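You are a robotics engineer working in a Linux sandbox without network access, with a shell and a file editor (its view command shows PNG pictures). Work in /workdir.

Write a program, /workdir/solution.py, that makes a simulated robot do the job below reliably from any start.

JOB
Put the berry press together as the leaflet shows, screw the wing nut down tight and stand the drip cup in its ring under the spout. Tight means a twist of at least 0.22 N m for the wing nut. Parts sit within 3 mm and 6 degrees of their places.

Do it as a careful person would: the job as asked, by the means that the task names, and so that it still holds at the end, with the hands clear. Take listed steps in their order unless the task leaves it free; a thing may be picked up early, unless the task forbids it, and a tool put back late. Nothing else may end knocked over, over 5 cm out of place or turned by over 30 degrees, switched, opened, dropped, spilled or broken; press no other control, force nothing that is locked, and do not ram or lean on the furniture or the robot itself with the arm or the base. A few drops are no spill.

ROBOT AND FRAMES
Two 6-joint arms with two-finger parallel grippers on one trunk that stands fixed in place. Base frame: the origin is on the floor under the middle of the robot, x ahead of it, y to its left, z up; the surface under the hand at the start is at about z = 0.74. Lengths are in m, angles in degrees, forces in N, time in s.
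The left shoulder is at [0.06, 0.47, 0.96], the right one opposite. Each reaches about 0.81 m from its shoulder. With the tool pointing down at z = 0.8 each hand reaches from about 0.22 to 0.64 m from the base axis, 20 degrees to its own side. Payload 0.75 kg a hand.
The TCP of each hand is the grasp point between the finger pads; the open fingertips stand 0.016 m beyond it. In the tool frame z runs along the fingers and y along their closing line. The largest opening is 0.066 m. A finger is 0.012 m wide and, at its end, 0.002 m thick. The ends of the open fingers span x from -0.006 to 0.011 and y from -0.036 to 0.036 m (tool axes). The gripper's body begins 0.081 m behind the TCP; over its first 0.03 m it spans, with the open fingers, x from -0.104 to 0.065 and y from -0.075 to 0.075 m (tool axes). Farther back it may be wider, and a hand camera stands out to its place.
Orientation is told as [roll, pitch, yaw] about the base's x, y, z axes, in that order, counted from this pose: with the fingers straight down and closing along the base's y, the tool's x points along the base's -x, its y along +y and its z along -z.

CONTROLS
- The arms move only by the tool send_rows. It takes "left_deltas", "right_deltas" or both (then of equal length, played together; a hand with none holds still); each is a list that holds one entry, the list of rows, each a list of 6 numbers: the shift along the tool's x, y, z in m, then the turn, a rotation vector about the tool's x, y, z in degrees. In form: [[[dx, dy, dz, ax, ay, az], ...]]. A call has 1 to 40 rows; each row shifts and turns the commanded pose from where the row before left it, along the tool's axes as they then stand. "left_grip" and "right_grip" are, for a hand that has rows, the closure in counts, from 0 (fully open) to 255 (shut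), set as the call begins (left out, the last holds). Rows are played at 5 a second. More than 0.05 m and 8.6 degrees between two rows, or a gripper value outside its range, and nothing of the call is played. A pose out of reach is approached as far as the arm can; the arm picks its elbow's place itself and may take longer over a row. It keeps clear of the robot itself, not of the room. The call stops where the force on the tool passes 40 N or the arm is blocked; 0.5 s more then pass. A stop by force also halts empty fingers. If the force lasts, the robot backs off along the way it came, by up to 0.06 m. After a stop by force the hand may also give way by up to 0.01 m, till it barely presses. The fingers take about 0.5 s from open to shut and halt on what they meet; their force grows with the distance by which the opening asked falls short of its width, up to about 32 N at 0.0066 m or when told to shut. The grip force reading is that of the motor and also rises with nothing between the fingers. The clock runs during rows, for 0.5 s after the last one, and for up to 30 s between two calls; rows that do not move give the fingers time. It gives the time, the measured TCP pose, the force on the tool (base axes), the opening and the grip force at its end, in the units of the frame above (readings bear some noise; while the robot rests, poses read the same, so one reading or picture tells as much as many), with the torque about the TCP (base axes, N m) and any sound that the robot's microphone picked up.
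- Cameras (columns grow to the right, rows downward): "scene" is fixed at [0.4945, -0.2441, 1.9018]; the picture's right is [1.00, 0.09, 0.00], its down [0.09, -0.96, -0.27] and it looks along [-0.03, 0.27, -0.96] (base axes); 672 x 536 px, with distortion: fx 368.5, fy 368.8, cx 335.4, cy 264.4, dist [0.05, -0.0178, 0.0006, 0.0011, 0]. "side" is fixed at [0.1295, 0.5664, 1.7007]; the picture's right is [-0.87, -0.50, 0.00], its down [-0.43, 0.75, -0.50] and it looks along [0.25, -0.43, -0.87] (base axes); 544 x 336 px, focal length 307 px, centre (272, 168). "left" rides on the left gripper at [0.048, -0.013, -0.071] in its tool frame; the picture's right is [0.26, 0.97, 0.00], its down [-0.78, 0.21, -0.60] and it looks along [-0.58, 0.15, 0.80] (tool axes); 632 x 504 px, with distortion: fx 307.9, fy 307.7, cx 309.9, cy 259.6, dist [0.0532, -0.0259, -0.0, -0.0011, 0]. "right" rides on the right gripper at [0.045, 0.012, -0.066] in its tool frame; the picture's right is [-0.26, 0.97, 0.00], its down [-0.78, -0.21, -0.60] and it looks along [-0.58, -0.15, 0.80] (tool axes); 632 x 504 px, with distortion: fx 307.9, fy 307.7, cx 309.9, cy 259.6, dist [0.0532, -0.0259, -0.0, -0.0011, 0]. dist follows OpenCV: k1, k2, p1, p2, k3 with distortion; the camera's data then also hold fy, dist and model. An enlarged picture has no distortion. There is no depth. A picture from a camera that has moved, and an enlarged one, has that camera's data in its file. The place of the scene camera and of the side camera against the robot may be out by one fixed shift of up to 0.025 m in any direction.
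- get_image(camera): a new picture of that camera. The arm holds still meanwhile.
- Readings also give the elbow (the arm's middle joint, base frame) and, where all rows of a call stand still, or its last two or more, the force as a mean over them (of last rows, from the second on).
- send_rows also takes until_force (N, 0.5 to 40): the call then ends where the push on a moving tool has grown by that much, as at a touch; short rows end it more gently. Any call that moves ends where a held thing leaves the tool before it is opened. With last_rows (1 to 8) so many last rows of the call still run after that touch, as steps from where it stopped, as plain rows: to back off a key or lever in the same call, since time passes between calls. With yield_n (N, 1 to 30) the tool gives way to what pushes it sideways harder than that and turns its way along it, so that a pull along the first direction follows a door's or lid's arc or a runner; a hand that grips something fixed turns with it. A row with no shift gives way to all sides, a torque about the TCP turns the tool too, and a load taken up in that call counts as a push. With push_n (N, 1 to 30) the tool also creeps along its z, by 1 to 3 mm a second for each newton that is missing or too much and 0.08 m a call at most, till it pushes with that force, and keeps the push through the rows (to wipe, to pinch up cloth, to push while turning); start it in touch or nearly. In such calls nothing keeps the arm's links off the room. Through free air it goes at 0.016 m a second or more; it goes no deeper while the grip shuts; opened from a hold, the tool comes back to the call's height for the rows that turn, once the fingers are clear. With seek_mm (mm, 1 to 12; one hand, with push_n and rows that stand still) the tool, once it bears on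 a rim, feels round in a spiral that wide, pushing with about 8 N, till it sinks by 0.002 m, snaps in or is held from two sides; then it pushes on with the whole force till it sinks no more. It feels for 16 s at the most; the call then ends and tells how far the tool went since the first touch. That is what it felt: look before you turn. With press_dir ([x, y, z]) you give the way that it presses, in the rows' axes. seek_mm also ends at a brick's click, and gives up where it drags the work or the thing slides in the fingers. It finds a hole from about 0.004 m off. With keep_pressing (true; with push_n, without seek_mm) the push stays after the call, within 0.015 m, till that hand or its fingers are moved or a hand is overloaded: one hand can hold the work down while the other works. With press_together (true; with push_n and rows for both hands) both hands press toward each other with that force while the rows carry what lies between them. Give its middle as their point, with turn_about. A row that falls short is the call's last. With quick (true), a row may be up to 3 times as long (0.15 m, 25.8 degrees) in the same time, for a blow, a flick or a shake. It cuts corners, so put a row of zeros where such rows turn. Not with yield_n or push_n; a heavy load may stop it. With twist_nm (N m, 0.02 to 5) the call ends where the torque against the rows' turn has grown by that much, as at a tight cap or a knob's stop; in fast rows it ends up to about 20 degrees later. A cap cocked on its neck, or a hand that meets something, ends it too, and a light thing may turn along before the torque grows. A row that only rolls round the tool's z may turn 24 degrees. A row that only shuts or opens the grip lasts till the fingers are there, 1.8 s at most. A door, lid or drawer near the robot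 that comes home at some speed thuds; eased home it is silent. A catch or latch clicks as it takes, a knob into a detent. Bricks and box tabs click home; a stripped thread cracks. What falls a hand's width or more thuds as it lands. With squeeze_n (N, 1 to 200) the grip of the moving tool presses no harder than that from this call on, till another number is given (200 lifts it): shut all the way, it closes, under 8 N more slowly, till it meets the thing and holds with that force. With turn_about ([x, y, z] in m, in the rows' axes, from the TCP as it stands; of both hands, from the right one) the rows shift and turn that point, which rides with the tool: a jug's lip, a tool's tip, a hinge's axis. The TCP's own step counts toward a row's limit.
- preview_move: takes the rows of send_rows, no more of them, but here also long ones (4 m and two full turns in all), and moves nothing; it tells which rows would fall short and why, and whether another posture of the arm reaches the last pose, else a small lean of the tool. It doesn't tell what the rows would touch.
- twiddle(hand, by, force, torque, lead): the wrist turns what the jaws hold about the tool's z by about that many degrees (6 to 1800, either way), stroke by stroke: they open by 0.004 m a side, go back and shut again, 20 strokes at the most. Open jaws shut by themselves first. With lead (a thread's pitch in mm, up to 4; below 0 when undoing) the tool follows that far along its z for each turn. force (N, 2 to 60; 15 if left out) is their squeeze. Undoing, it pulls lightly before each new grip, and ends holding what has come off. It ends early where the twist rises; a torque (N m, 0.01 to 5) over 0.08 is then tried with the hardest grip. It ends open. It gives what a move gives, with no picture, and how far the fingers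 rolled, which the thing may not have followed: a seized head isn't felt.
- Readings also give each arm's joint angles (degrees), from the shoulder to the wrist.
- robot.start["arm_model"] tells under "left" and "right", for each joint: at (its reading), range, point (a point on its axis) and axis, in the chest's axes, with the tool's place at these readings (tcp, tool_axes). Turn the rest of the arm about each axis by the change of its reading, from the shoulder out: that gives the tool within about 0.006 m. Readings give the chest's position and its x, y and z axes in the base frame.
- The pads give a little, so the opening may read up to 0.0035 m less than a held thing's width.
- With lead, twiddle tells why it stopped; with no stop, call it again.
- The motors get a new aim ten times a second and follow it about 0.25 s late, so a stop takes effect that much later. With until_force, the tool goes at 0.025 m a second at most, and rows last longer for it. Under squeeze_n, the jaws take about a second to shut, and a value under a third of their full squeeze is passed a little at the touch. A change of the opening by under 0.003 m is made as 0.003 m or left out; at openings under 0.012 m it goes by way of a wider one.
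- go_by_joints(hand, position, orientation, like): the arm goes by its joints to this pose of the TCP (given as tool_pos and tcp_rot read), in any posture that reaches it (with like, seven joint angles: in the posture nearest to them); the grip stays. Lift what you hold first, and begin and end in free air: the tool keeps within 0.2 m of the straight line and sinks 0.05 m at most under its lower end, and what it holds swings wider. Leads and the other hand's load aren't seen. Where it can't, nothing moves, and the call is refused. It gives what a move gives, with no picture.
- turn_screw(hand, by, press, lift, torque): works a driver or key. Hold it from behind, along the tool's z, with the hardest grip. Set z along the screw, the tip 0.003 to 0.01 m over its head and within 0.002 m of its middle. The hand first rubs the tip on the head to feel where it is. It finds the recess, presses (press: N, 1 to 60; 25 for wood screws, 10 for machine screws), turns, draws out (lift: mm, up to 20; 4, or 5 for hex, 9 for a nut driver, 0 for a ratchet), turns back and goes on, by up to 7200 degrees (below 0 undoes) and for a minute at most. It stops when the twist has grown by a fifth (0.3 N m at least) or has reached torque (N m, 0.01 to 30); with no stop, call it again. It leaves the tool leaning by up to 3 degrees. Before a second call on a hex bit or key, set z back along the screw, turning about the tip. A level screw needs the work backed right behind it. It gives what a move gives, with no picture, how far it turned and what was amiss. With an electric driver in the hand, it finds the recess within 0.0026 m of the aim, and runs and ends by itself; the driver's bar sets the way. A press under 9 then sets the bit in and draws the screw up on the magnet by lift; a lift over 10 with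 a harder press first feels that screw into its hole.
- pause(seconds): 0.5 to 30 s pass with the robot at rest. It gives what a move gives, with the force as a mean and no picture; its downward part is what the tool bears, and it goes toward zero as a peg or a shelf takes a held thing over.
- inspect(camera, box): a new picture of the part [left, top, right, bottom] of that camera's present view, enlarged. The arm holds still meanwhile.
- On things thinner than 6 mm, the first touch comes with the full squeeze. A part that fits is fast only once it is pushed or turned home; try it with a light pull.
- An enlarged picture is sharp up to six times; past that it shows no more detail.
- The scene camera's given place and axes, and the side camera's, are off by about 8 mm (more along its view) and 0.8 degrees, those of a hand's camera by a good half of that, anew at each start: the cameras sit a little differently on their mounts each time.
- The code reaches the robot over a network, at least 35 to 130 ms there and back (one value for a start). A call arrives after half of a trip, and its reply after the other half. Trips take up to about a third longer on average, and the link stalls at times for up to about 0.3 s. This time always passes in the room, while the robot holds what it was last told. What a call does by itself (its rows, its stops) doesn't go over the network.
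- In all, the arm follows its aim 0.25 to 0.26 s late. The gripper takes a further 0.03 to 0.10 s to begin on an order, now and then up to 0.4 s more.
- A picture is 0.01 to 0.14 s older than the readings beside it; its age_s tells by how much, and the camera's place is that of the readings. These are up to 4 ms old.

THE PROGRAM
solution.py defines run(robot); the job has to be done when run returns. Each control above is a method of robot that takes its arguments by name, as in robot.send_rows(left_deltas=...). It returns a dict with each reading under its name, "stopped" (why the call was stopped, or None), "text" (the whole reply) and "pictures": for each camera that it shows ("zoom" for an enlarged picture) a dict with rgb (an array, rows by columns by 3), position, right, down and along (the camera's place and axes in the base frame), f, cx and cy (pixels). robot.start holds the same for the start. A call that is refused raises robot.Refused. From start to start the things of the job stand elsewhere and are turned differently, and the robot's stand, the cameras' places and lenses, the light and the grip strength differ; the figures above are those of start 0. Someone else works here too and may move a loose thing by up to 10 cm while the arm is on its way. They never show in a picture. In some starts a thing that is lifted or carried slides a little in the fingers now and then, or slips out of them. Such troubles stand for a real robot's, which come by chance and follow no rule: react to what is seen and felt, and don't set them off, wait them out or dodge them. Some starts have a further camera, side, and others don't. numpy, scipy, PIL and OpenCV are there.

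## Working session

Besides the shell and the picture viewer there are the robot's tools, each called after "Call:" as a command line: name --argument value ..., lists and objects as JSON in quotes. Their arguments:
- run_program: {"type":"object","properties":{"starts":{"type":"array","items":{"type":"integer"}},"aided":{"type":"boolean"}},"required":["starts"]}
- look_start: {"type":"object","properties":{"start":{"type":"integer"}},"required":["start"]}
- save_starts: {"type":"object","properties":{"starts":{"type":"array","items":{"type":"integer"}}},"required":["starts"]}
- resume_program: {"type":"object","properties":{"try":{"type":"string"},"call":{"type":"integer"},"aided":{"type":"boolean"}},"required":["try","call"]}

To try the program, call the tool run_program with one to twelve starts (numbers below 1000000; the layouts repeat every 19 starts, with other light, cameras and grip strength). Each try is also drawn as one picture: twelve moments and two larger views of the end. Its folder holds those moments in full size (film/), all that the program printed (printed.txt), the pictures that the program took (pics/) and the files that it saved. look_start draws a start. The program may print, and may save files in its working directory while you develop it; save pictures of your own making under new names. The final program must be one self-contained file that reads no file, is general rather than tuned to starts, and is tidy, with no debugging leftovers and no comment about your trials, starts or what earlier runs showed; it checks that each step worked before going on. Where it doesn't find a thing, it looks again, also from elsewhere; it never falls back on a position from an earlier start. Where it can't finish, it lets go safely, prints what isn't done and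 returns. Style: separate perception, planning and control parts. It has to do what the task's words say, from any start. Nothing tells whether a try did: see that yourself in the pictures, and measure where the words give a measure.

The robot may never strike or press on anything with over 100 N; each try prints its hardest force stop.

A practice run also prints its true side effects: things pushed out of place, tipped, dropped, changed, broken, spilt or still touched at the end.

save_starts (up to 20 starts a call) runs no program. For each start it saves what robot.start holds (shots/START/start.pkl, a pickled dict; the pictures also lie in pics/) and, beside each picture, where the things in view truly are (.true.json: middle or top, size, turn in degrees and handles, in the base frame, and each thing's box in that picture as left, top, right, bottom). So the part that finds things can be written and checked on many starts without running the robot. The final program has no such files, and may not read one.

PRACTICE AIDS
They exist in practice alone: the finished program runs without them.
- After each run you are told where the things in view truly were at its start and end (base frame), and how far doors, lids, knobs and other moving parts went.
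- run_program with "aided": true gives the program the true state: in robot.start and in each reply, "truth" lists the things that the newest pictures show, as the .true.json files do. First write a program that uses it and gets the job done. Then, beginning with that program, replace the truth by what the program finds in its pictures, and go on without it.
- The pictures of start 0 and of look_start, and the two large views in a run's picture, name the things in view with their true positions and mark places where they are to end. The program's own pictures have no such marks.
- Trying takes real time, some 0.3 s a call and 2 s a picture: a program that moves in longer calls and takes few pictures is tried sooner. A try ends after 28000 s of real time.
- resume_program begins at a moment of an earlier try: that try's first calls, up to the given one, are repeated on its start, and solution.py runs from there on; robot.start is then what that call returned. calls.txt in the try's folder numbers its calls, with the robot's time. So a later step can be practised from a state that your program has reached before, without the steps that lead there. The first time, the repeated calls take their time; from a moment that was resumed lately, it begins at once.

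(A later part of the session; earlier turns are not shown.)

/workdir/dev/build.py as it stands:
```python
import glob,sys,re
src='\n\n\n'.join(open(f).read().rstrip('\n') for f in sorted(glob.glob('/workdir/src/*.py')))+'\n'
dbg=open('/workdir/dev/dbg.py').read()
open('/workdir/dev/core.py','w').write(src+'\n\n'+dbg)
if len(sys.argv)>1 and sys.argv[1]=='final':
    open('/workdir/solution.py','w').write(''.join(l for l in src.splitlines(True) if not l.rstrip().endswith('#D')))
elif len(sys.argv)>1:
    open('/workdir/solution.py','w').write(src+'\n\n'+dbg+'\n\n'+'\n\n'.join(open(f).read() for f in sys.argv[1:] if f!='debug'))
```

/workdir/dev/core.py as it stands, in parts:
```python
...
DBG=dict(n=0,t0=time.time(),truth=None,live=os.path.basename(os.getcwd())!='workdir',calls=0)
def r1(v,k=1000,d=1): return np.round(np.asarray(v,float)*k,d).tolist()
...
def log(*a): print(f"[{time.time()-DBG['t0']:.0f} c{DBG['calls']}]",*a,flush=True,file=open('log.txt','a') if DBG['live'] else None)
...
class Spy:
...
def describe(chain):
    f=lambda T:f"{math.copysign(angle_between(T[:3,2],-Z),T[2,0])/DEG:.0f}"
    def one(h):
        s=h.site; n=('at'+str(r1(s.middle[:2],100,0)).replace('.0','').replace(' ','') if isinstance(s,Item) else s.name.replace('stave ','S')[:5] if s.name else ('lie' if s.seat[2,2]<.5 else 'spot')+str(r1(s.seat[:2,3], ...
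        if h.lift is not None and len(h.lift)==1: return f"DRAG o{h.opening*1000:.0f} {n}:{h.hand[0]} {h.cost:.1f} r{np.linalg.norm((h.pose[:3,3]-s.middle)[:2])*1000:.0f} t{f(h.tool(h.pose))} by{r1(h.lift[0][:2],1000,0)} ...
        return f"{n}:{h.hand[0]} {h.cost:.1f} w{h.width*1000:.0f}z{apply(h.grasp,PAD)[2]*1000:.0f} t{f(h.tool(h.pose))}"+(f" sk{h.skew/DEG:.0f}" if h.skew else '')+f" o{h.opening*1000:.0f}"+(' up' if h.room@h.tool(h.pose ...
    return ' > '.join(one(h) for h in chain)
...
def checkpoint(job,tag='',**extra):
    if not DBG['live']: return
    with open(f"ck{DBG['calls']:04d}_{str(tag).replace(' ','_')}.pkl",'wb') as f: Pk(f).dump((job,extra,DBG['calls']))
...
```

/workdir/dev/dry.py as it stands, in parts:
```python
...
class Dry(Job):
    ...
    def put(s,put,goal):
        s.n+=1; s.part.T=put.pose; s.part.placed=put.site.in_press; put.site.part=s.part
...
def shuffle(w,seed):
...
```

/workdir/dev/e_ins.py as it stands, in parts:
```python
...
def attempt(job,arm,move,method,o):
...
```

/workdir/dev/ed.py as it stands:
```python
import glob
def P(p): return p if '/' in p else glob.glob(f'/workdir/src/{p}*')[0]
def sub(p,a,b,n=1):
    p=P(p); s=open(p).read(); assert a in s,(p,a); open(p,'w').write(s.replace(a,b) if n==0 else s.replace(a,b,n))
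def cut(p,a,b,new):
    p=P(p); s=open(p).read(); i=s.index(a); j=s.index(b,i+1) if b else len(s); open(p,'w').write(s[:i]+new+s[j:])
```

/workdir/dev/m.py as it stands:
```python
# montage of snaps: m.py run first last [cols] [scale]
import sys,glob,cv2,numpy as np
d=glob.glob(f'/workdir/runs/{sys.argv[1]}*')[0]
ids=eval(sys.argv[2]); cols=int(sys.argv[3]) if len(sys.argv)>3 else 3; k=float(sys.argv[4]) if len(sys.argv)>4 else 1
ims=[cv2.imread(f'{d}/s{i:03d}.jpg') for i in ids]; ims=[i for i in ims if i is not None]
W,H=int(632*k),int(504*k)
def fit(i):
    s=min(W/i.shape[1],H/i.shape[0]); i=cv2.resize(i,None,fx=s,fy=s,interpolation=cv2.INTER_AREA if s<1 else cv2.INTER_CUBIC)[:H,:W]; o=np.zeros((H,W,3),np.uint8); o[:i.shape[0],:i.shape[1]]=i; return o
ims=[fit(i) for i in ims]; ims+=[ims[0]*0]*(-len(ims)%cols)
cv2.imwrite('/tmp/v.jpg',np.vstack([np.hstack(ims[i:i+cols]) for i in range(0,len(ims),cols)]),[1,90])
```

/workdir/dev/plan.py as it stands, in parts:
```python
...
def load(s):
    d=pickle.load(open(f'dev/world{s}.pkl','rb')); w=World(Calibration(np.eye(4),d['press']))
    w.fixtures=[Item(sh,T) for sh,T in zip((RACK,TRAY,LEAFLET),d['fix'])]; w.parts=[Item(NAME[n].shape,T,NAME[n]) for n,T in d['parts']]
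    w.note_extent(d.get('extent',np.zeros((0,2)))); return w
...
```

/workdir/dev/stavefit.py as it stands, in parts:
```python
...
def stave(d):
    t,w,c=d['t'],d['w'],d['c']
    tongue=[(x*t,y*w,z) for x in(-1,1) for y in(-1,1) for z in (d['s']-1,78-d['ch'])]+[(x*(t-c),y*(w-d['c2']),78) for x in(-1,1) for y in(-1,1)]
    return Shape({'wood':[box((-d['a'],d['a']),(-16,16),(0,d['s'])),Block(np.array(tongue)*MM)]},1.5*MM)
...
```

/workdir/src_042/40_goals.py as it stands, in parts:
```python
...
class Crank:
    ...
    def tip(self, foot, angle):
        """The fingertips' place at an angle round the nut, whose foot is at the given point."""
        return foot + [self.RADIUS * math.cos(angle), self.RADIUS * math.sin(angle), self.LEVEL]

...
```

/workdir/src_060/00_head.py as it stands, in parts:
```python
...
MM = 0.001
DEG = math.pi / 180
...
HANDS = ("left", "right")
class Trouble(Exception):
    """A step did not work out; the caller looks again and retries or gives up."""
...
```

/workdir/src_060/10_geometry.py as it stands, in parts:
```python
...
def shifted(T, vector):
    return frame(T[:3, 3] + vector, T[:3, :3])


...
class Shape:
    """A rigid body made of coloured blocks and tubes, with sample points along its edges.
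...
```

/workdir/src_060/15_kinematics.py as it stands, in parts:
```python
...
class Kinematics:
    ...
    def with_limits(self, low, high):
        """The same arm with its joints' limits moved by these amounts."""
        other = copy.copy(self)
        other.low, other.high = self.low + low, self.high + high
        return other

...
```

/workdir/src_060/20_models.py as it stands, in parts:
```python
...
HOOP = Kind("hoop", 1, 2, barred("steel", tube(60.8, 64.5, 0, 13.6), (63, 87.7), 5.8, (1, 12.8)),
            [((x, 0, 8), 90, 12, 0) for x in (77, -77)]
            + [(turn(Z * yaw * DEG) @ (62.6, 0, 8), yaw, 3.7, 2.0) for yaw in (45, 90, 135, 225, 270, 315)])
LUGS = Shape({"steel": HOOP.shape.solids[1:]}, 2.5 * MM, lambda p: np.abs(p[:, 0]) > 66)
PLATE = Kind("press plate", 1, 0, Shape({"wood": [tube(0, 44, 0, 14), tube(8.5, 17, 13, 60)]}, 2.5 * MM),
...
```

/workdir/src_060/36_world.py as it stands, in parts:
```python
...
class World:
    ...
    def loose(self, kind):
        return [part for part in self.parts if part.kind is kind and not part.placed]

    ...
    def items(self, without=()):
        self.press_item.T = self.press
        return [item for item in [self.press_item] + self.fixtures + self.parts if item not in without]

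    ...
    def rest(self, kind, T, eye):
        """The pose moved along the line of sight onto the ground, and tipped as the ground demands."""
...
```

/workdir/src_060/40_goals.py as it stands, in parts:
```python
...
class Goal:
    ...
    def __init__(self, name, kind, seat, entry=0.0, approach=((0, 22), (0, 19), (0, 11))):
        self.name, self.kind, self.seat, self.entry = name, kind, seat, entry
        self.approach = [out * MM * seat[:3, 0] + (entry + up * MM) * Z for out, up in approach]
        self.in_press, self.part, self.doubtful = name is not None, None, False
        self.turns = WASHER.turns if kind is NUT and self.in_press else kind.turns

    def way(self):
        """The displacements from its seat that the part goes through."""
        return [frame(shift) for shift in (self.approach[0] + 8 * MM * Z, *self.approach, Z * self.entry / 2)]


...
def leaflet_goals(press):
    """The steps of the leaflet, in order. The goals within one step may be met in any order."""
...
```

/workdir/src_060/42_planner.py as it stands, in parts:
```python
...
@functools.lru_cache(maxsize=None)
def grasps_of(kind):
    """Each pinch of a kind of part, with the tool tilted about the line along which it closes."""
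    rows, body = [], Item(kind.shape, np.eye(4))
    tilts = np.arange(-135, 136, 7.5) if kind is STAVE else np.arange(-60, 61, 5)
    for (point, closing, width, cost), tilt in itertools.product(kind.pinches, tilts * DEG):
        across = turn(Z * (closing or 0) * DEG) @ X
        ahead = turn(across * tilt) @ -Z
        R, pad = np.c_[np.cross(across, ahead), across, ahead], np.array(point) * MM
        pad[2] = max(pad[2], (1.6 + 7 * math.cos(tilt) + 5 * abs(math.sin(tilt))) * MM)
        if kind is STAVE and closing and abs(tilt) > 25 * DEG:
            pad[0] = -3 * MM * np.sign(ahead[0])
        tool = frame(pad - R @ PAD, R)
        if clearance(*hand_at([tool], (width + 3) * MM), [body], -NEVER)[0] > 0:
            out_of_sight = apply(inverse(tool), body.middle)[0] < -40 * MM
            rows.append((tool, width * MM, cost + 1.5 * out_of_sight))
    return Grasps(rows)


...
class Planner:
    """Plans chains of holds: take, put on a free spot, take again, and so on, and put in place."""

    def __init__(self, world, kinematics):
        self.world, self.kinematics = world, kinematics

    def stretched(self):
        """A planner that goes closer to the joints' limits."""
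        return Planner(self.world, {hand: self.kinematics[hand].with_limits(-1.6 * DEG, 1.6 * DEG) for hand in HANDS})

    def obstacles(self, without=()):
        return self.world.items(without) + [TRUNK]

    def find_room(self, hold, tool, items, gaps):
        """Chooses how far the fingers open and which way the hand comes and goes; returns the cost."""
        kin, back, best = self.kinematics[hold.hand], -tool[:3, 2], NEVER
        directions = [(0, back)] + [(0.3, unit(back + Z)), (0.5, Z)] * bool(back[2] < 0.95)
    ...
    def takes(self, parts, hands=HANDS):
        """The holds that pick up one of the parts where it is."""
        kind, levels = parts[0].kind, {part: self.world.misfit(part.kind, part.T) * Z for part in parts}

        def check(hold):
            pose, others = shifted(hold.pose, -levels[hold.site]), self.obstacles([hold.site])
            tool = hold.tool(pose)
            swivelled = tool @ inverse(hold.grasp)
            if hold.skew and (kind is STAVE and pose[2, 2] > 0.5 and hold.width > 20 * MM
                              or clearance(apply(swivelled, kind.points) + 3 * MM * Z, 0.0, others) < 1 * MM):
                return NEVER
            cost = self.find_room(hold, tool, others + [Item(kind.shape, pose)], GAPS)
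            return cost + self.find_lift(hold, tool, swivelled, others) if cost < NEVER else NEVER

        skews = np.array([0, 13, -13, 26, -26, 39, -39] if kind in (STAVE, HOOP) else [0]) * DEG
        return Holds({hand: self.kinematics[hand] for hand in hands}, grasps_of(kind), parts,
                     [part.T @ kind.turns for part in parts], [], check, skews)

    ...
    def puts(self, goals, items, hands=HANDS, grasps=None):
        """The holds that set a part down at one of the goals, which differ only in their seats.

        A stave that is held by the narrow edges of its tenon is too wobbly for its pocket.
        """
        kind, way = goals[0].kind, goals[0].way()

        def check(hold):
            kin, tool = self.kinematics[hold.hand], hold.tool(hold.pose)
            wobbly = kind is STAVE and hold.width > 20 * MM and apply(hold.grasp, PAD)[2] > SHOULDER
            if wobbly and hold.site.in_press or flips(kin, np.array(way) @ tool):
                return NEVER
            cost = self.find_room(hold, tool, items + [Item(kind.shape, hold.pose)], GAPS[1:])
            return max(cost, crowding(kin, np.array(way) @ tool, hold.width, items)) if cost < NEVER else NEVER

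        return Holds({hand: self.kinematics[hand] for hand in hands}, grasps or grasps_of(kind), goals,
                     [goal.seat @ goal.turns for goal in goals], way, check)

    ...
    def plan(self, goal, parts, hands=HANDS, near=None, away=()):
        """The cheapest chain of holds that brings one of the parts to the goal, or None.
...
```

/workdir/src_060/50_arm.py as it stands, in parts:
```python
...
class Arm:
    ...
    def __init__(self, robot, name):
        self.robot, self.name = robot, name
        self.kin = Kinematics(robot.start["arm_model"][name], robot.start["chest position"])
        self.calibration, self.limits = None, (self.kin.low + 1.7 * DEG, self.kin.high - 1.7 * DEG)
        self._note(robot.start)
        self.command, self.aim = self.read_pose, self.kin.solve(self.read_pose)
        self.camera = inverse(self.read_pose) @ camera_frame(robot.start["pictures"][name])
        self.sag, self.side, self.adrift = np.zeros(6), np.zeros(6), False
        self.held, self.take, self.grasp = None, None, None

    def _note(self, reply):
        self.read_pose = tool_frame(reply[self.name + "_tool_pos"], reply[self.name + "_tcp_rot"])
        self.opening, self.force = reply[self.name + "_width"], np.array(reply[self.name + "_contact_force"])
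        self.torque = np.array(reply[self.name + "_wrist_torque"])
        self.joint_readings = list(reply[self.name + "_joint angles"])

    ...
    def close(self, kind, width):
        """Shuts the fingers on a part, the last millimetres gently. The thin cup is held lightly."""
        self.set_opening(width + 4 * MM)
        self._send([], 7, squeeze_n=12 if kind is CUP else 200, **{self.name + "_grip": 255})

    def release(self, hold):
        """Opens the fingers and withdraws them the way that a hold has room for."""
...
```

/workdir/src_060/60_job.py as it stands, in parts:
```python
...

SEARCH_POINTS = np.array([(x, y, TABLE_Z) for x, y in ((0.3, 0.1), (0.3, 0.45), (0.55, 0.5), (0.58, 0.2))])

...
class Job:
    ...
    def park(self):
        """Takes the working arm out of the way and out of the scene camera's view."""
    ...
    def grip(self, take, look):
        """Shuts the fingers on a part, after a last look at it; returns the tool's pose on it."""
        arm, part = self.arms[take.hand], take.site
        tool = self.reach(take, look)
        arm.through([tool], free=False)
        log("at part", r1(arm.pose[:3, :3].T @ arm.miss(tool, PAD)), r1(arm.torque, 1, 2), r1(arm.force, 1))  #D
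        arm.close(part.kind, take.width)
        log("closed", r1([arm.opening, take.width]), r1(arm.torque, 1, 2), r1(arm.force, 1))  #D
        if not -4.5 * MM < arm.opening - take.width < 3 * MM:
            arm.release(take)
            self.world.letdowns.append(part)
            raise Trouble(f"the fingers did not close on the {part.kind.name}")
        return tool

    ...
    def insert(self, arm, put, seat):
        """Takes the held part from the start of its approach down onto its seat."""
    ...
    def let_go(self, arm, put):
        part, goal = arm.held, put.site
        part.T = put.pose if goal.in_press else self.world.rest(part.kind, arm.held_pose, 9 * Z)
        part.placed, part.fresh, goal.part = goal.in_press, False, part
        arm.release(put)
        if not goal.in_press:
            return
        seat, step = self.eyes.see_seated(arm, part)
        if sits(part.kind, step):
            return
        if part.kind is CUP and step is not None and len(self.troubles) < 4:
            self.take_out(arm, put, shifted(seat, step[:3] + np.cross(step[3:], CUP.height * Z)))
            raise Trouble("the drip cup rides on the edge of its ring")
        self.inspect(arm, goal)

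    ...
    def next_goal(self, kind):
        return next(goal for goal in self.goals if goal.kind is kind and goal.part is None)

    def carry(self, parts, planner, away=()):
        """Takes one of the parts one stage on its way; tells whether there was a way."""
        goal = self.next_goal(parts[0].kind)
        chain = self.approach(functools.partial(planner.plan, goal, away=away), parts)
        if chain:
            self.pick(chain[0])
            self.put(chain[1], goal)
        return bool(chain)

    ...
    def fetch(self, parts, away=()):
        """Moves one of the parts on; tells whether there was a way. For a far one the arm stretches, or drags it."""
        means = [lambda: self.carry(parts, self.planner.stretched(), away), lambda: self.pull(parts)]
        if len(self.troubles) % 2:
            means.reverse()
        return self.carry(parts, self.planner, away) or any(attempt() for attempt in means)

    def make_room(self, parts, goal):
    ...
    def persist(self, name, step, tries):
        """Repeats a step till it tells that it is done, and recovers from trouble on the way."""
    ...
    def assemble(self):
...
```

```bash
cd /workdir; cat dev/dry.py; sed -n 1,30p dev/e_margin.py
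```

```text
# dry run of the job's planning logic; argv: seeds (layout = seed % 19; seeds >= 19 shuffle some parts), cost limit
import sys; sys.path.insert(0,'dev')
from plan import *
import core
core.log=lambda *a:None
class Dry(Job):
    def __init__(s,w,lim):
        s.world,s.planner,s.active,s.tight,s.troubles=w,Planner(w,KIN),None,False,[]; s.arms={}; s.out=[]; s.n=0; s.lim=lim
    def prepare(s):
        s.goals=[g for step in leaflet_goals(s.world.press) for g in s.planner.hardest_first(step)]; return True
    def approach(s,plan,parts):
        t=time.time(); c=plan(parts); t=time.time()-t
        if c and (max(h.cost for h in c)>s.lim or len(c)>4 or len(c)==1 or t>15 or len(getattr(plan,'keywords',{}).get('away',()))): s.out.append(f'{parts[0].kind.name[:6]} '+describe(c)[:150]+f' {t:.0f}s')
        return c
    def pick(s,take): s.part=take.site
    def put(s,put,goal):
        s.n+=1; s.part.T=put.pose; s.part.placed=put.site.in_press; put.site.part=s.part
    def drag(s,h): h.site.T=shifted(h.site.T,h.lift[0])
    def survey(s,wanted=None): pass
    def screw_down(s,nut): s.planner.crank(nut.T[:3,3]); return True
    def tighten(s,nut): s.planner.stretched().wring(nut); return True
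def shuffle(w,seed):
    r=np.random.default_rng(seed)
    for part in r.choice(w.parts,6,replace=False):
        if part.T[2,2]<.9: continue
        for _ in range(30):
            T=moved(part.T,np.r_[r.uniform(.04,.1)*unit(np.r_[r.standard_normal(2),0]),0,0,r.uniform(-.6,.6)])
            if not(.23<T[0,3]<.72 and abs(T[1,3])<.68): continue
            T=w.rest(part.kind,T,T[:3,3]+9*Z); p=apply(T,part.kind.points); p[:,2]=np.maximum(p[:,2],p[:,2].min()+.004)
            if T[2,2]>.99 and clearance(p,0.,w.items([part]))>.003 and min((q.distance(T[None,:3,3]+.004*Z)[0] for q in w.parts if q is not part))>part.kind.radius*.5 and min(np.linalg.norm((T[:3,3]-k.shoulder)[:2]) for k in KIN.values())<.73: part.T=T; break
def topple(w,seed):
    r=np.random.default_rng(seed+1000)
    for part in r.choice(w.loose(STAVE),2,replace=False):
        for _ in range(30):
            c=part.middle+r.uniform(0,.06)*unit(np.r_[r.standard_normal(2),0]); c[2]=TABLE_Z
            if not(.23<c[0]<.72 and abs(c[1])<.68) or min(np.linalg.norm((c-k.shoulder)[:2]) for k in KIN.values())>.70: continue
            R0=turn(Z*r.uniform(0,6.28))@turn((Y if r.random()<.65 else X)*90*DEG); ax=np.cross(R0[:,2],Z); best=None
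            for a in np.arange(-30,31,3)*DEG:
                R=turn(ax*a)@R0; T=frame(c-R@STAVE.shape.middle,R); p=apply(T,STAVE.points); T=shifted(T,Z*(w.ground(p)-p[:,2]).max())
                h=apply(T,[0,0,.033])[2]
                if best is None or h<best[0]: best=(h,T)
            T=best[1]; p=apply(T,STAVE.points)
            if min(q.distance(p).min() for q in w.parts if q is not part)>.002 and w.press_item.distance(p+.003*Z).min()>0 and w.fixtures[-1].distance(p).min()>.003: part.T=T; break
if __name__=='__main__':
  for s in eval(sys.argv[1]):
    w=load(s%19); t=time.time()
    if s>=19: shuffle(w,s)
    if s>=57: topple(w,s)
    j=Dry(w,float(sys.argv[2])); res='ok'
    try: j.assemble()
    except Trouble as e: res=f'FAIL {e} {[(q.kind.name[:6],r1(q.middle[:2],100,0)) for q in w.loose(next(g for g in j.goals if g.part is None).kind)]}'
    print(s,res,f'{time.time()-t:.0f}s moves',j.n,*('\n   '+o for o in j.out),flush=True)
import traceback
def one_grasp(x,lean,wall=False):
    rows=[]
    for side in (1,-1):
        for flip in (1,-1):
            if wall:
                continue
            ahead=np.array([-side*math.sin(lean*DEG),0,-math.cos(lean*DEG)]); across=flip*Y
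            R=np.c_[np.cross(across,ahead),across,ahead]; t=lean*DEG
            pad=np.array([side*x,0,max(8,1.6+7*math.cos(t)+5*abs(math.sin(t)))])*MM
            tool=frame(pad-R@PAD,R)
            if apply(inverse(tool),HOOP.shape.middle)[0]>-40*MM: rows.append((tool,12*MM,0))
    if wall:
        for yaw in range(45,360,45):
            if yaw%180==0: continue
            for flip in (1,-1):
                across=flip*turn(Z*yaw*DEG)@X; ahead=-Z; R=np.c_[np.cross(across,ahead),across,ahead]
                pad=turn(Z*yaw*DEG)@np.array([62.6,0,8.6])*MM
                rows.append((frame(pad-R@PAD,R),3.7*MM,0))
    return Grasps(rows)
def run(robot):
    job=Job(Spy(robot)); Job.check_grasp=lambda *a:True
    try:
        job.prepare()
        for x,lean,wall in ((77,0,0),(77,25,0),(77,45,0),(79,58,0),(79,-25,0),(72,18,0),(0,0,1)):
            G=one_grasp(x,lean,wall); globals()['grasps_of']=lambda kind:G
            plan=lambda parts,hands=HANDS,near=None:cheapest_chain([job.planner.takes(parts,hands).as_takes()])[0]
            try:
                chain=job.approach(plan,job.find(HOOP))
                if not chain: log('MARGIN',x,lean,wall,'none'); continue
```

```bash
cd /workdir; python3 - <<'E'
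import sys; sys.path.insert(0,'dev')
from ed import *
sub('20','''LUGS = Shape(''','''FIRM_PINCHES = [((x, 0, 14.5), 0, 26.9, 0) for x in (74.2, -74.2)]  # along a lug, from inside the hoop to its end
LUGS = Shape(''')
sub('42','''def grasps_of(kind):
    """Each pinch of a kind of part, with the tool tilted about the line along which it closes."""''','''def grasps_of(kind, firm=False):
    """Each pinch of a kind of part, with the tool tilted about the line along which it closes."""''')
sub('42','itertools.product(kind.pinches, tilts * DEG):','itertools.product(FIRM_PINCHES if firm else kind.pinches, tilts * DEG):')
sub('42','''    """Plans chains of holds: take, put on a free spot, take again, and so on, and put in place."""

    def __init__(self, world, kinematics):
        self.world, self.kinematics = world, kinematics
''','''    """Plans chains of holds: take, put on a free spot, take again, and so on, and put in place.

    A firm planner is for the hoop alone, and has only those holds from which it cannot tip.
    """

    def __init__(self, world, kinematics, firm=False):
        self.world, self.kinematics, self.firm = world, kinematics, firm
''')
sub('42','''        return Planner(self.world, {hand: self.kinematics[hand].with_limits(-1.6 * DEG, 1.6 * DEG) for hand in HANDS})
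''','''        kinematics = {hand: kin.with_limits(-1.6 * DEG, 1.6 * DEG) for hand, kin in self.kinematics.items()}
        return Planner(self.world, kinematics, self.firm)
''')
sub('42','for hand in hands}, grasps_of(kind), parts,','for hand in hands}, grasps_of(kind, self.firm), parts,')
sub('42','grasps or grasps_of(kind), goals,','grasps or grasps_of(kind, self.firm), goals,')
sub('40','''        self.in_press, self.part, self.doubtful = name is not None, None, False
''','''        self.in_press, self.part, self.doubtful, self.fall = name is not None, None, False, 0.0
''')
sub('40','''    def way(self):
        """The displacements from''','''    def stop_short(self, fall):
        """Has the part let go that far over its place, into which it then slides by its weight."""
        rise = fall - self.fall
        self.seat, self.entry, self.fall = shifted(self.seat, rise * Z), self.entry - rise, fall
        self.approach = [shift - rise * Z for shift in self.approach]

    def way(self):
        """The displacements from''')
sub('50','''        self.held, self.take, self.grasp = None, None, None
''','''        self.held, self.take, self.grasp, self.strength = None, None, None, 0.0
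''')
sub('50','''        self.torque = np.array(reply[self.name + "_wrist_torque"])
''','''        self.torque, self.squeeze = np.array(reply[self.name + "_wrist_torque"]), reply[self.name + "_gripper_force"]
''')
sub('50','''**{self.name + "_grip": 255})
''','''**{self.name + "_grip": 255})
        self.strength = max(self.strength, self.squeeze)
''')
sub('60','''SEARCH_POINTS =''','''# With less grip in N, the hoop tips when a lug is held by its sides. Held firmly, it is let go this far over its
# seat, as the inner finger has no room beside a stave.
WEAK_GRIP, HOOP_FALL = 28, 13 * MM

SEARCH_POINTS =''')
sub('60','''        goal = self.next_goal(parts[0].kind)
        chain =''','''        goal = self.next_goal(parts[0].kind)
        goal.stop_short(HOOP_FALL * planner.firm)
        chain =''')
sub('60','''        return self.carry(parts, self.planner, away) or any(attempt() for attempt in means)
''','''        planners = [self.planner]
        if parts[0].kind is HOOP and (len(self.troubles) % 3 or self.is_weak()):
            firm = Planner(self.world, self.planner.kinematics, firm=True)
            planners = [firm, firm.stretched()] + planners
        return any(self.carry(parts, planner, away) for planner in planners) or any(attempt() for attempt in means)

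    def is_weak(self):
        return max(arm.strength for arm in self.arms.values()) < WEAK_GRIP
''')
sub('60','''        part.T = put.pose if goal.in_press else self.world.rest(part.kind, arm.held_pose, 9 * Z)
''','''        part.T = shifted(put.pose, -goal.fall * Z) if goal.in_press else self.world.rest(part.kind, arm.held_pose, 9 * Z)
''')
sub('60','''r1([arm.opening, take.width]), r1(arm.torque, 1, 2), r1(arm.force, 1))''','''r1([arm.opening, take.width]), r1(arm.torque, 1, 2), r1(arm.force, 1), arm.squeeze)''')
sub('dev/dry.py','''    def survey(s''','''    def is_weak(s): return WEAK
    def survey(s''')
sub('dev/dry.py','''class Dry(Job):''','''import os
WEAK=bool(os.environ.get('WEAK'))
class Dry(Job):''')
sub('dev/dry.py','''s.part.T=put.pose;''','''s.part.T=shifted(put.pose,-put.site.fall*Z);''')
E
cat > dev/dryh.py <<'E'
# dry planning of the hoop alone, firm
import sys; sys.path.insert(0,'dev')
from dry import *
for s in eval(sys.argv[1]):
    w=load(s%19)
    if s>=19: shuffle(w,s)
    goals=[g for step in leaflet_goals(w.press) for g in step]
    for g in goals[:9]:
        p=w.loose(g.kind)[0]; p.T=g.seat; p.placed=True
    g=goals[9]; g.stop_short(HOOP_FALL); t=time.time(); pl=Planner(w,KIN,True)
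    c=pl.plan(g,w.loose(HOOP)); tag=''
    if not c: c=pl.stretched().plan(g,w.loose(HOOP)); tag='STRETCH'
    print(s,tag,describe(c) if c else None,f'{time.time()-t:.0f}s',flush=True)
E
export OMP_NUM_THREADS=1; python3 dev/build.py; timeout 500 python3 dev/dryh.py "range(19)"
```

```text
0  at[48,34]:l 0.0 w27z14 t6 o49 > hoop:l 0.3 w27z14 t5 o42 0s
1  at[58,30]:l 0.1 w27z14 t7 o49 > hoop:l 0.3 w27z14 t15 o42 0s
2  at[49,40]:l 0.0 w27z14 t-4 o49 > hoop:l 0.2 w27z14 t5 o42 0s
3  at[47,48]:l 0.0 w27z14 t-5 o49 > hoop:l 0.2 w27z14 t5 o42 0s
4  at[53,41]:l 0.0 w27z14 t0 o49 > hoop:l 0.2 w27z14 t0 o42 0s
5  at[54,59]:l 0.0 w27z14 t6 o49 > hoop:l 0.2 w27z14 t0 o42 0s
6  at[51,48]:l 0.0 w27z14 t5 o49 > hoop:l 0.2 w27z14 t-0 o42 0s
7  at[57,32]:l 0.0 w27z14 t13 o49 > hoop:l 0.3 w27z14 t10 o42 0s
8  at[66,27]:l 1.1 w27z14 t28 sk-13 o55 > hoop:l 0.8 w27z14 t25 o42 0s
9  at[52,14]:l 1.2 w27z15 t34 sk13 o55 > hoop:l 0.8 w27z15 t40 o42 0s
10  at[53,41]:l 0.0 w27z14 t1 o49 > hoop:l 0.2 w27z14 t-0 o42 0s
11  at[53,9]:l 1.0 w27z14 t48 o49 > hoop:l 2.0 w27z14 t45 o42 0s
12  at[57,44]:l 0.0 w27z14 t5 o49 > hoop:l 0.2 w27z14 t-0 o42 0s
13  at[58,42]:l 0.0 w27z14 t-3 o49 > hoop:l 0.3 w27z14 t10 o42 0s
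14  at[53,50]:l 0.0 w27z14 t7 o49 > hoop:l 0.2 w27z14 t-0 o42 0s
15  at[56,19]:l 1.3 w27z15 t34 sk13 o55 > hoop:l 0.8 w27z15 t40 o42 0s
16  at[53,54]:l 0.0 w27z14 t8 o49 > hoop:l 0.2 w27z14 t0 o42 0s
17  at[52,32]:l 1.1 w27z14 t25 o49 up > hoop:l 1.6 w27z14 t25 o42 0s
18  at[59,34]:l 0.1 w27z14 t14 o49 > hoop:l 0.4 w27z14 t20 o42 0s
```

```bash
cd /workdir; cat > dev/e_firm.py <<'E'
import traceback
WEAK_GRIP=99
def run(robot):
    DBG['keep']=True
    job=Job(Spy(robot)); persist=Job.persist
    def p(self,name,step,tries):
        if name=='hoop': checkpoint(self,'before hoop')
        if name=='press plate': raise Trouble('enough')
        return persist(self,name,step,tries)
    Job.persist=p
    try:
        try: job.assemble()
        except Trouble as t: print(t)
        job.park()
    except Exception: log(traceback.format_exc()); print('EXC')
E
python3 dev/build.py dev/e_firm.py
```

```text
(no output)
```

Call:
run_program --starts '[68,72,74,85]'

```text
start 68: the program ran to its end; ended at 1093 s after 557 calls; force stops 1, the hardest at 40 N; side effects: none; picture: runs/065_start68/film.png
truly, at the start (base frame, m): sieve disc middle [0.331, -0.441, 0.759], turned -87.0 degrees; basket stave middle [0.448, 0.377, 0.779], turned 117.0 degrees; basket stave middle [0.52, 0.278, 0.787], turned 64.0 degrees; basket stave middle [0.533, 0.324, 0.779], turned -132.0 degrees; basket stave middle [0.293, 0.176, 0.787], turned 164.0 degrees; basket stave middle [0.355, 0.218, 0.787], turned 34.0 degrees; basket stave middle [0.454, 0.243, 0.787], turned 25.0 degrees; basket stave middle [0.65, 0.012, 0.779], turned 151.0 degrees; basket stave middle [0.586, -0.072, 0.779], turned 107.0 degrees; steel hoop middle [0.524, 0.095, 0.761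], turned 112.0 degrees; press plate middle [0.351, -0.633, 0.777], turned 13.0 degrees; spacer block middle [0.471, -0.455, 0.753], turned 61.0 degrees; spacer block middle [0.63, -0.242, 0.745], turned -140.0 degrees; thrust washer middle [0.448, -0.583, 0.76], turned -87.0 degrees; drip cup middle [0.507, -0.553, 0.765], turned 96.0 degrees; wing nut middle [0.724, -0.455, 0.752], turned 131.0 degrees
truly, at the end (base frame, m): sieve disc middle [0.437, -0.129, 0.825], turned -95.0 degrees; basket stave middle [0.475, -0.09, 0.853], turned -134.0 degrees; basket stave middle [0.49, -0.129, 0.853], turned -180.0 degrees; basket stave middle [0.384, -0.129, 0.854], turned -180.0 degrees; basket stave middle [0.398, -0.091, 0.853], turned -45.0 degrees; basket stave middle [0.436, -0.027, 0.831], turned 90.0 degrees; basket stave middle [0.437, -0.184, 0.853], turned 90.0 degrees; basket stave middle [0.476, -0.168, 0.853], turned 135.0 degrees; basket stave middle [0.398, -0.168, 0.853], turned -135.0 degrees; steel hoop middle [0.438, -0.086, 0.882], turned 90.0 degrees; press plate middle [0.351, -0.633, 0.777], turned 13.0 degrees; spacer block middle [0.471, -0.455, 0.753], turned 61.0 degrees; spacer block middle [0.63, -0.242, 0.745], turned -140.0 degrees; thrust washer middle [0.448, -0.583, 0.76], turned -87.0 degrees; drip cup middle [0.507, -0.553, 0.765], turned 96.0 degrees; wing nut middle [0.724, -0.455, 0.752], turned 131.0 degrees
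sieve disc: the sieve disc is not where it was
hoop: the left arm stopped: stopped in row 6 (left hand): the force on the tool passed its limit at 40 N (the readings are from after the stop); the commanded pose is now the measured one
enough

start 72: the program ran to its end; ended at 986 s after 464 calls; force stops 0; side effects: none; picture: runs/065_start72/film.png
truly, at the start (base frame, m): sieve disc middle [0.383, -0.361, 0.759], turned 75.0 degrees; basket stave middle [0.359, 0.1, 0.787], turned 69.0 degrees; basket stave middle [0.299, 0.148, 0.787], turned 132.0 degrees; basket stave middle [0.29, 0.197, 0.787], turned -171.0 degrees; basket stave middle [0.532, 0.389, 0.779], turned 50.0 degrees; basket stave middle [0.421, 0.333, 0.787], turned 95.0 degrees; basket stave middle [0.291, 0.387, 0.779], turned 105.0 degrees; basket stave middle [0.593, 0.045, 0.779], turned 35.0 degrees; basket stave middle [0.64, -0.058, 0.779], turned 27.0 degrees; steel hoop middle [0.555, 0.188, 0.762], turned 1.0 degrees; press plate middle [0.369, -0.54, 0.778], turned -83.0 degrees; spacer block middle [0.489, -0.591, 0.745], turned 88.0 degrees; spacer block middle [0.544, -0.315, 0.753], turned -132.0 degrees; thrust washer middle [0.458, -0.51, 0.76], turned -90.0 degrees; drip cup middle [0.596, -0.534, 0.765], turned -67.0 degrees; wing nut middle [0.578, -0.429, 0.76], turned 15.0 degrees
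truly, at the end (base frame, m): sieve disc middle [0.438, -0.08, 0.825], turned -92.0 degrees; basket stave middle [0.383, -0.08, 0.853], turned -180.0 degrees; basket stave middle [0.477, -0.119, 0.853], turned 134.0 degrees; basket stave middle [0.493, -0.08, 0.853], turned 180.0 degrees; basket stave middle [0.438, -0.135, 0.853], turned 90.0 degrees; basket stave middle [0.477, -0.041, 0.853], turned -135.0 degrees; basket stave middle [0.438, -0.026, 0.853], turned -90.0 degrees; basket stave middle [0.399, -0.119, 0.853], turned 45.0 degrees; basket stave middle [0.399, -0.041, 0.853], turned 134.0 degrees; steel hoop middle [0.437, -0.079, 0.881], turned 90.0 degrees; press plate middle [0.369, -0.54, 0.778], turned -83.0 degrees; spacer block middle [0.489, -0.591, 0.745], turned 88.0 degrees; spacer block middle [0.544, -0.315, 0.753], turned -132.0 degrees; thrust washer middle [0.458, -0.51, 0.76], turned -90.0 degrees; drip cup middle [0.596, -0.534, 0.765], turned -67.0 degrees; wing nut middle [0.578, -0.429, 0.76], turned 15.0 degrees
enough

start 74: the program ran to its end; ended at 1022 s after 474 calls; force stops 0; side effects: none; picture: runs/065_start74/film.png
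truly, at the start (base frame, m): sieve disc middle [0.358, -0.366, 0.759], turned -1.0 degrees; basket stave middle [0.319, 0.398, 0.747], turned -153.0 degrees; basket stave middle [0.36, 0.161, 0.787], turned 0.0 degrees; basket stave middle [0.366, 0.428, 0.779], turned 104.0 degrees; basket stave middle [0.596, 0.174, 0.787], turned 35.0 degrees; basket stave middle [0.582, 0.054, 0.779], turned 46.0 degrees; basket stave middle [0.285, -0.097, 0.779], turned 49.0 degrees; basket stave middle [0.291, 0.195, 0.787], turned -5.0 degrees; basket stave middle [0.631, 0.014, 0.779], turned -102.0 degrees; steel hoop middle [0.526, 0.322, 0.76], turned 81.0 degrees; press plate middle [0.383, -0.48, 0.778], turned -77.0 degrees; spacer block middle [0.62, -0.13, 0.745], turned -48.0 degrees; spacer block middle [0.517, -0.416, 0.753], turned 19.0 degrees; thrust washer middle [0.476, -0.534, 0.76], turned -88.0 degrees; drip cup middle [0.635, -0.243, 0.757], turned 28.0 degrees; wing nut middle [0.604, -0.459, 0.76], turned 76.0 degrees
truly, at the end (base frame, m): sieve disc middle [0.438, -0.081, 0.825], turned 150.0 degrees; basket stave middle [0.438, -0.135, 0.853], turned 90.0 degrees; basket stave middle [0.493, -0.08, 0.853], turned 0.0 degrees; basket stave middle [0.477, -0.041, 0.853], turned -135.0 degrees; basket stave middle [0.399, -0.119, 0.853], turned 45.0 degrees; basket stave middle [0.383, -0.08, 0.853], turned 0.0 degrees; basket stave middle [0.477, -0.119, 0.853], turned 135.0 degrees; basket stave middle [0.438, -0.025, 0.853], turned -90.0 degrees; basket stave middle [0.399, -0.041, 0.853], turned 135.0 degrees; steel hoop middle [0.438, -0.081, 0.881], turned -90.0 degrees; press plate middle [0.383, -0.48, 0.778], turned -77.0 degrees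; spacer block middle [0.62, -0.13, 0.745], turned -48.0 degrees; spacer block middle [0.517, -0.416, 0.753], turned 19.0 degrees; thrust washer middle [0.476, -0.534, 0.76], turned -88.0 degrees; drip cup middle [0.635, -0.243, 0.757], turned 28.0 degrees; wing nut middle [0.604, -0.459, 0.76], turned 76.0 degrees
enough

start 85: the program ran to its end; ended at 976 s after 478 calls; force stops 0; side effects: none; picture: runs/065_start85/film.png
truly, at the start (base frame, m): sieve disc middle [0.38, -0.346, 0.759], turned 119.0 degrees; basket stave middle [0.283, -0.006, 0.779], turned -168.0 degrees; basket stave middle [0.292, 0.201, 0.787], turned 88.0 degrees; basket stave middle [0.512, 0.31, 0.787], turned 101.0 degrees; basket stave middle [0.292, 0.109, 0.787], turned 102.0 degrees; basket stave middle [0.352, 0.163, 0.787], turned -90.0 degrees; basket stave middle [0.45, 0.273, 0.787], turned -149.0 degrees; basket stave middle [0.389, 0.379, 0.779], turned 169.0 degrees; basket stave middle [0.317, 0.405, 0.779], turned -3.0 degrees; steel hoop middle [0.521, 0.142, 0.761], turned 175.0 degrees; press plate middle [0.501, -0.607, 0.77], turned -13.0 degrees; spacer block middle [0.622, -0.216, 0.745], turned 62.0 degrees; spacer block middle [0.592, -0.36, 0.753], turned 96.0 degrees; thrust washer middle [0.458, -0.51, 0.76], turned -90.0 degrees; drip cup middle [0.305, -0.611, 0.757], turned 165.0 degrees; wing nut middle [0.497, -0.319, 0.76], turned 92.0 degrees
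truly, at the end (base frame, m): sieve disc middle [0.437, -0.08, 0.825], turned -31.0 degrees; basket stave middle [0.438, -0.027, 0.853], turned 90.0 degrees; basket stave middle [0.477, -0.119, 0.853], turned -45.0 degrees; basket stave middle [0.438, -0.135, 0.853], turned 90.0 degrees; basket stave middle [0.493, -0.08, 0.853], turned 180.0 degrees; basket stave middle [0.399, -0.119, 0.853], turned 45.0 degrees; basket stave middle [0.477, -0.041, 0.853], turned 45.0 degrees; basket stave middle [0.383, -0.08, 0.853], turned 180.0 degrees; basket stave middle [0.399, -0.041, 0.853], turned 135.0 degrees; steel hoop middle [0.438, -0.08, 0.881], turned -90.0 degrees; press plate middle [0.501, -0.607, 0.77], turned -13.0 degrees; spacer block middle [0.622, -0.216, 0.745], turned 62.0 degrees; spacer block middle [0.592, -0.36, 0.753], turned 96.0 degrees; thrust washer middle [0.458, -0.51, 0.76], turned -90.0 degrees; drip cup middle [0.305, -0.611, 0.757], turned 165.0 degrees; wing nut middle [0.497, -0.319, 0.76], turned 92.0 degrees
enough
```

```bash
cd /workdir; for s in 68 72 74 85; do echo "--- $s"; sed -n '/##### hoop/,$p' runs/065_start$s/log.txt | grep -v "^[a-z]" | cut -c1-190 | head -48; done
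```

```text
--- 68
[579 c491] ##### hoop
[579 c491] ===== at[53,10]:l 1.0 w27z14 t48 o49 > hoop:l 2.2 w27z14 t45 o42
[585 c495]   miss left [-6.5, -17.5, -0.2] [2.1, -0.4, 0.2, -1.2, 0.6, 0.9] [-1.8, -0.0, 0.2, 1.5, -0.7, -1.0] [-53.0, 31.0, 87.0, 52.0, 67.0, 66.0]
[586 c497] see hoop 0.73 0.83 [0.4, 0.4, 2.9]mm [-0.4, 0.3, -0.2]deg
[587 c497] chain at[53,10]:l 0.9 w27z14 t47 o49 > hoop:l 2.2 w27z14 t45 o42
[589 c500] see hoop 0.68 0.76 [0.1, 0.0, -0.5]mm [-0.1, -0.4, -0.2]deg
[591 c503] at part [-0.1, -0.2, 0.4] [0.17, 0.04, 0.19] [-6.4, 6.3, 3.9]
[592 c505] closed [27.0, 26.9] [0.05, 0.15, 0.06] [-1.1, 2.2, 2.6] 20.2
[595 c507] held 0.58 0.63 [1.4, 0.5, 1.5]mm [0.3, 1.4, -1.1]deg [0.26, 0.07, 0.47]
[601 c511] held 0.61 0.63 [-0.1, 0.1, 0.6]mm [0.0, 0.4, 0.1]deg [0.2, 0.12, 0.44]
[605 c514] held 0.6 0.62 [-0.2, 0.1, 0.5]mm [-0.1, 0.3, -0.0]deg [0.21, 0.12, 0.46]
[605 c514] press 0.76 0.32 [3.0, -1.4, 2.1]mm [-0.1, -0.7, -0.1]deg [0.15, 0.14, 0.22]
[605 c514] slip [-0.6, -0.3, 1.4]mm [-2.1, 0.5, -0.9]deg
[608 c517] held 0.57 0.59 [-1.8, -0.1, 3.3]mm [1.2, 2.0, 1.0]deg [0.17, 0.11, 0.3]
[608 c517] press 0.78 0.26 [3.1, -0.5, 1.4]mm [-0.0, -0.7, 0.0]deg [0.14, 0.16, 0.22]
[612 c520] try 0 [-0.8, 0.3, 6.5]mm [0.1, 0.2, -0.0]deg
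[613 c521]    lower [3.0, 3.1] -0.3
[614 c522]    lower [0.0, 6.2] 3.5
[616 c525] try 1 [0.0, 0.5, 8.7]mm [0.1, -0.2, 0.2]deg
[617 c526]    lower [3.0, 6.7] 3.4
[620 c529] try 2 [0.3, 1.1, 7.1]mm [0.3, 0.2, -0.1]deg
[621 c530]    lower [3.0, 0.9] 0.9
[622 c531]    lower [-0.0, 0.8] 1.2
[623 c532]    lower [-3.0, -2.6] -2.1
[623 c532] in 2 [0.7, 0.0, -5.6]mm [0.1, 0.4, -0.1]deg
[624 c533]    lower [-3.0, -2.6] 0.8
[624 c533] down [0.0, 0.0, -5.6]mm [0.1, 0.2, 0.1]deg
[628 c536] STOP time_s: 1078.8
[628 c536] TROUBLE hoop the left arm stopped: stopped in row 6 (left hand): the force on the tool passed its limit at 40 N (the readings are from after the stop); the commanded pose is now t
[634 c540] anchor [5.3, -8.3, -0.2]mm [1.0, 0.9, -0.6]deg [1.0, 0.9, -2.8]mm [-0.4, 0.6, -0.3]deg
[644 c557] follow 0.75 [-1.1, 0.8, 0.0]mm [0.0, 0.0, 0.3]deg
[649 c557] recall 16 []
[649 c557] survey [] 16
[650 c557] ##### press plate
--- 72
[505 c423] ##### hoop
[505 c423] ===== at[55,19]:l 1.1 w27z15 t36 sk13 o55 > hoop:l 0.8 w27z15 t40 o42
[515 c430] see hoop 0.86 0.8 [-1.2, -2.4, 0.6]mm [-0.9, 0.4, -0.1]deg
[515 c430] chain at[55,19]:l 1.3 w27z15 t37 sk13 o55 > hoop:l 0.8 w27z15 t40 o42
[517 c433] see hoop 0.8 0.74 [-0.0, 0.1, -0.1]mm [-0.2, -0.1, -0.0]deg
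[519 c436] at part [0.2, 0.3, 0.3] [-0.1, 0.11, -0.05] [-11.2, 3.9, 3.5]
[521 c438] closed [26.9, 26.9] [0.07, -0.06, 0.0] [-5.6, 1.7, 2.6] 30.3
[524 c440] held 0.71 0.73 [2.3, 0.4, 2.2]mm [0.1, 1.1, -0.9]deg [0.1, 0.19, 0.45]
[535 c445] held 0.58 0.62 [0.1, -0.2, -0.9]mm [-0.1, -0.5, 0.5]deg [0.17, 0.09, 0.42]
[539 c448] held 0.64 0.66 [-0.1, 0.0, 0.0]mm [0.0, -0.0, 0.0]deg [0.17, 0.09, 0.42]
[539 c448] press 0.81 0.32 [0.3, 0.2, 0.1]mm [0.2, 0.1, -0.2]deg [0.14, 0.13, 0.22]
[539 c448] slip [-0.2, -1.7, -0.0]mm [0.5, 0.2, -0.3]deg
[543 c451] held 0.62 0.66 [0.2, -0.1, -0.1]mm [0.2, -0.4, -0.1]deg [0.18, 0.1, 0.43]
[543 c451] press 0.82 0.27 [-0.1, -0.1, -0.4]mm [0.1, 0.0, -0.2]deg [0.13, 0.14, 0.22]
[546 c454] try 0 [0.1, 1.1, 6.6]mm [-0.1, -0.1, 0.4]deg
[547 c455]    lower [3.0, 0.4] 2.5
[548 c456]    lower [0.0, -1.6] 1.4
[549 c457]    lower [-3.0, -0.2] 2.6
[549 c457] in 0 [-0.4, -0.9, -3.2]mm [-0.1, 0.3, -0.0]deg
[551 c458]    lower [-3.0, -0.7] 1.1
[551 c458] down [-0.5, -1.0, -3.7]mm [-0.1, 0.4, -0.1]deg
[555 c462] press 0.84 0.31 [-0.3, -0.3, 0.2]mm [0.1, 0.1, -0.2]deg [0.13, 0.13, 0.19]
[555 c462] seated 0.58 0.6 0.55 [-0.7, 0.8, -0.1]mm [-1.2, 0.7, -0.6]deg
[555 c462] ##### press plate
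--- 74
[538 c434] ##### hoop
[538 c434] ===== at[52,32]:l 1.3 w27z14 t25 o49 up > hoop:l 1.5 w27z14 t25 o42
[546 c439]   miss left [-5.0, -16.2, -8.7] [2.2, -0.9, 0.0, -0.8, 0.4, 1.3] [-2.0, 0.4, -0.8, 1.8, 0.1, -1.1] [-19.0, 50.0, 35.0, -7.0, 107.0, -12.0]
[548 c441] see hoop 0.79 0.75 [1.9, 0.7, 1.5]mm [0.3, 0.4, -0.0]deg
[548 c441] chain at[53,32]:l 1.5 w27z14 t26 o49 up > hoop:l 1.5 w27z14 t25 o42
[551 c444] see hoop 0.67 0.72 [0.7, -0.4, 1.0]mm [-1.2, -0.1, -0.0]deg
[553 c447] at part [-0.1, -1.4, -1.1] [0.07, 0.21, -0.07] [-4.8, 1.3, 2.8]
[555 c449] closed [26.9, 26.9] [0.14, 0.34, -0.09] [7.5, -3.7, 4.5] 33.0
[557 c451] held 0.81 0.84 [0.7, 0.7, -0.3]mm [-1.0, -0.2, -1.2]deg [0.11, 0.1, 0.31]
[566 c455] held 0.78 0.79 [-0.0, -0.2, -0.2]mm [0.1, 0.1, 0.4]deg [0.11, 0.1, 0.3]
[569 c458] held 0.76 0.79 [0.0, -0.0, -0.0]mm [-0.1, 0.1, 0.3]deg [0.11, 0.1, 0.31]
[569 c458] press 0.77 0.42 [0.9, -0.8, 1.0]mm [0.1, 0.1, -0.2]deg [0.16, 0.15, 0.26]
[569 c458] slip [-0.1, -0.9, 1.3]mm [-0.0, 1.2, -0.1]deg
[574 c461] held 0.77 0.77 [-0.1, 0.1, 0.7]mm [-0.0, 0.4, -0.1]deg [0.12, 0.11, 0.42]
[574 c461] press 0.79 0.31 [0.7, -0.9, 0.6]mm [0.1, 0.1, -0.3]deg [0.12, 0.11, 0.16]
[577 c464] try 0 [-0.1, -1.3, 5.1]mm [-0.1, 0.1, -0.2]deg
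[578 c465]    lower [3.0, 1.2] 1.0
[579 c466]    lower [0.0, 3.7] 4.5
[580 c467]    lower [-3.0, 4.1] 4.8
[580 c467] in 0 [1.7, -0.7, 1.1]mm [0.0, -0.3, -0.3]deg
[580 c468]    lower [-3.0, 3.2] -0.2
[580 c468] down [1.5, -0.7, 0.2]mm [0.0, -0.2, -0.2]deg
[583 c472] press 0.77 0.38 [0.6, -0.6, 0.6]mm [0.1, 0.1, -0.2]deg [0.14, 0.13, 0.21]
[584 c472] seated 0.6 0.65 0.61 [-0.4, -1.1, 0.7]mm [-1.0, 0.4, -0.4]deg
[584 c472] ##### press plate
--- 85
[513 c441] ##### hoop
[513 c441] ===== at[52,15]:l 1.2 w27z15 t35 sk13 o55 > hoop:l 0.8 w27z15 t40 o42
[516 c444] see hoop 0.88 0.7 [1.1, 1.4, -0.7]mm [-0.0, -0.2, -0.2]deg
[516 c444] chain at[52,15]:l 1.4 w27z15 t35 sk13 o55 > hoop:l 0.8 w27z15 t40 o42
[519 c447] see hoop 0.78 0.73 [-0.4, 0.0, 0.4]mm [-0.3, -0.4, 0.0]deg
[521 c450] at part [0.5, 1.3, 0.2] [-0.01, 0.18, -0.13] [-12.1, 4.4, 3.5]
[523 c452] closed [27.0, 26.9] [0.08, 0.2, -0.2] [-1.8, 1.8, 2.9] 30.2
[525 c454] held 0.74 0.76 [1.6, 0.1, 2.2]mm [0.6, -1.0, 0.7]deg [0.12, 0.17, 0.32]
[536 c459] held 0.61 0.64 [0.1, -0.3, -0.9]mm [0.1, -0.1, 0.4]deg [0.2, 0.14, 0.31]
[539 c462] held 0.62 0.68 [0.0, -0.0, 0.1]mm [0.1, 0.1, 0.1]deg [0.17, 0.13, 0.3]
[539 c462] press 0.79 0.3 [-0.2, 1.0, -0.7]mm [0.2, 0.2, 0.0]deg [0.15, 0.17, 0.24]
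[539 c462] slip [-0.1, -2.0, -1.7]mm [1.1, -1.4, 0.4]deg
[543 c465] held 0.57 0.63 [-0.2, -0.1, -0.1]mm [0.2, -1.9, -0.0]deg [0.21, 0.15, 0.37]
[543 c465] press 0.77 0.28 [-0.9, 0.1, -0.7]mm [0.2, 0.2, -0.1]deg [0.15, 0.22, 0.21]
[546 c468] try 0 [0.4, 0.2, 7.7]mm [-0.1, -0.3, 0.2]deg
[547 c469]    lower [3.0, -0.9] -0.2
[548 c470]    lower [-0.0, 0.1] 0.4
[549 c471]    lower [-3.0, -0.2] 0.6
[549 c471] in 0 [0.1, -0.5, -3.2]mm [0.2, 0.3, -0.0]deg
[549 c472]    lower [-3.0, -0.8] -0.1
[549 c472] down [-0.1, -0.7, -3.8]mm [0.2, 0.4, -0.0]deg
[553 c476] press 0.82 0.33 [-0.9, 0.4, -0.6]mm [0.3, 0.4, -0.1]deg [0.14, 0.16, 0.19]
[554 c476] seated 0.62 0.65 0.58 [0.1, 0.1, 0.8]mm [-0.8, -0.4, -0.2]deg
[554 c476] ##### press plate
```

```bash
cd /workdir; grep -A12 "STOP" runs/065_start68/log.txt | cut -c1-220; sed -n 530,538p runs/065_start68/calls.txt; ls runs/065_start68/s*.jpg | tail -6; ls runs/065_start68/ck* | tail -3; N=$(ls runs/065_start68/s*.jpg | wc -l); python3 dev/m.py 065_start68 "[$N-4,$N-3,$N-2,$N-1]" 2 1
```

```text
[628 c536] STOP time_s: 1078.8
left_tool_pos: [0.4273, -0.0392, 0.8947]
left_tcp_rot: [0.8, 38.7, -176.7]
left_contact_force: [-1.0, 6.0, -3.1]
left_wrist_torque: [-0.17, 0.05, -0.22]
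left_width: 0.0432
left_gripper_force: 2.3
left_joint angles: [64.7, 51.7, 0.0, 47.7, -38.2, 68.4, -101.6]
left_elbow: [0.176, 0.2239, 1.0991]
right_tool_pos: [0.239, -0.5933, 1.2977]
right_tcp_rot: [0.0, -35.3, -32.2]
right_contact
[628 c536] TROUBLE hoop the left arm stopped: stopped in row 6 (left hand): the force on the tool passed its limit at 40 N (the readings are from after the stop); the commanded pose is now the measured one
530 1069.2 s send_rows
531 1071.1 s send_rows
532 1072.9 s send_rows
533 1074.3 s send_rows
534 1075.7 s send_rows
535 1077.1 s send_rows
536 1078.8 s send_rows
537 1081.0 s send_rows
538 1088.2 s send_rows
runs/065_start68/s069.jpg
runs/065_start68/s070.jpg
runs/065_start68/s071.jpg
runs/065_start68/s072.jpg
runs/065_start68/s073.jpg
runs/065_start68/s074.jpg
runs/065_start68/ck0478_stave_2.pkl
runs/065_start68/ck0491_before_hoop.pkl
runs/065_start68/ck0517_hoop.pkl
```

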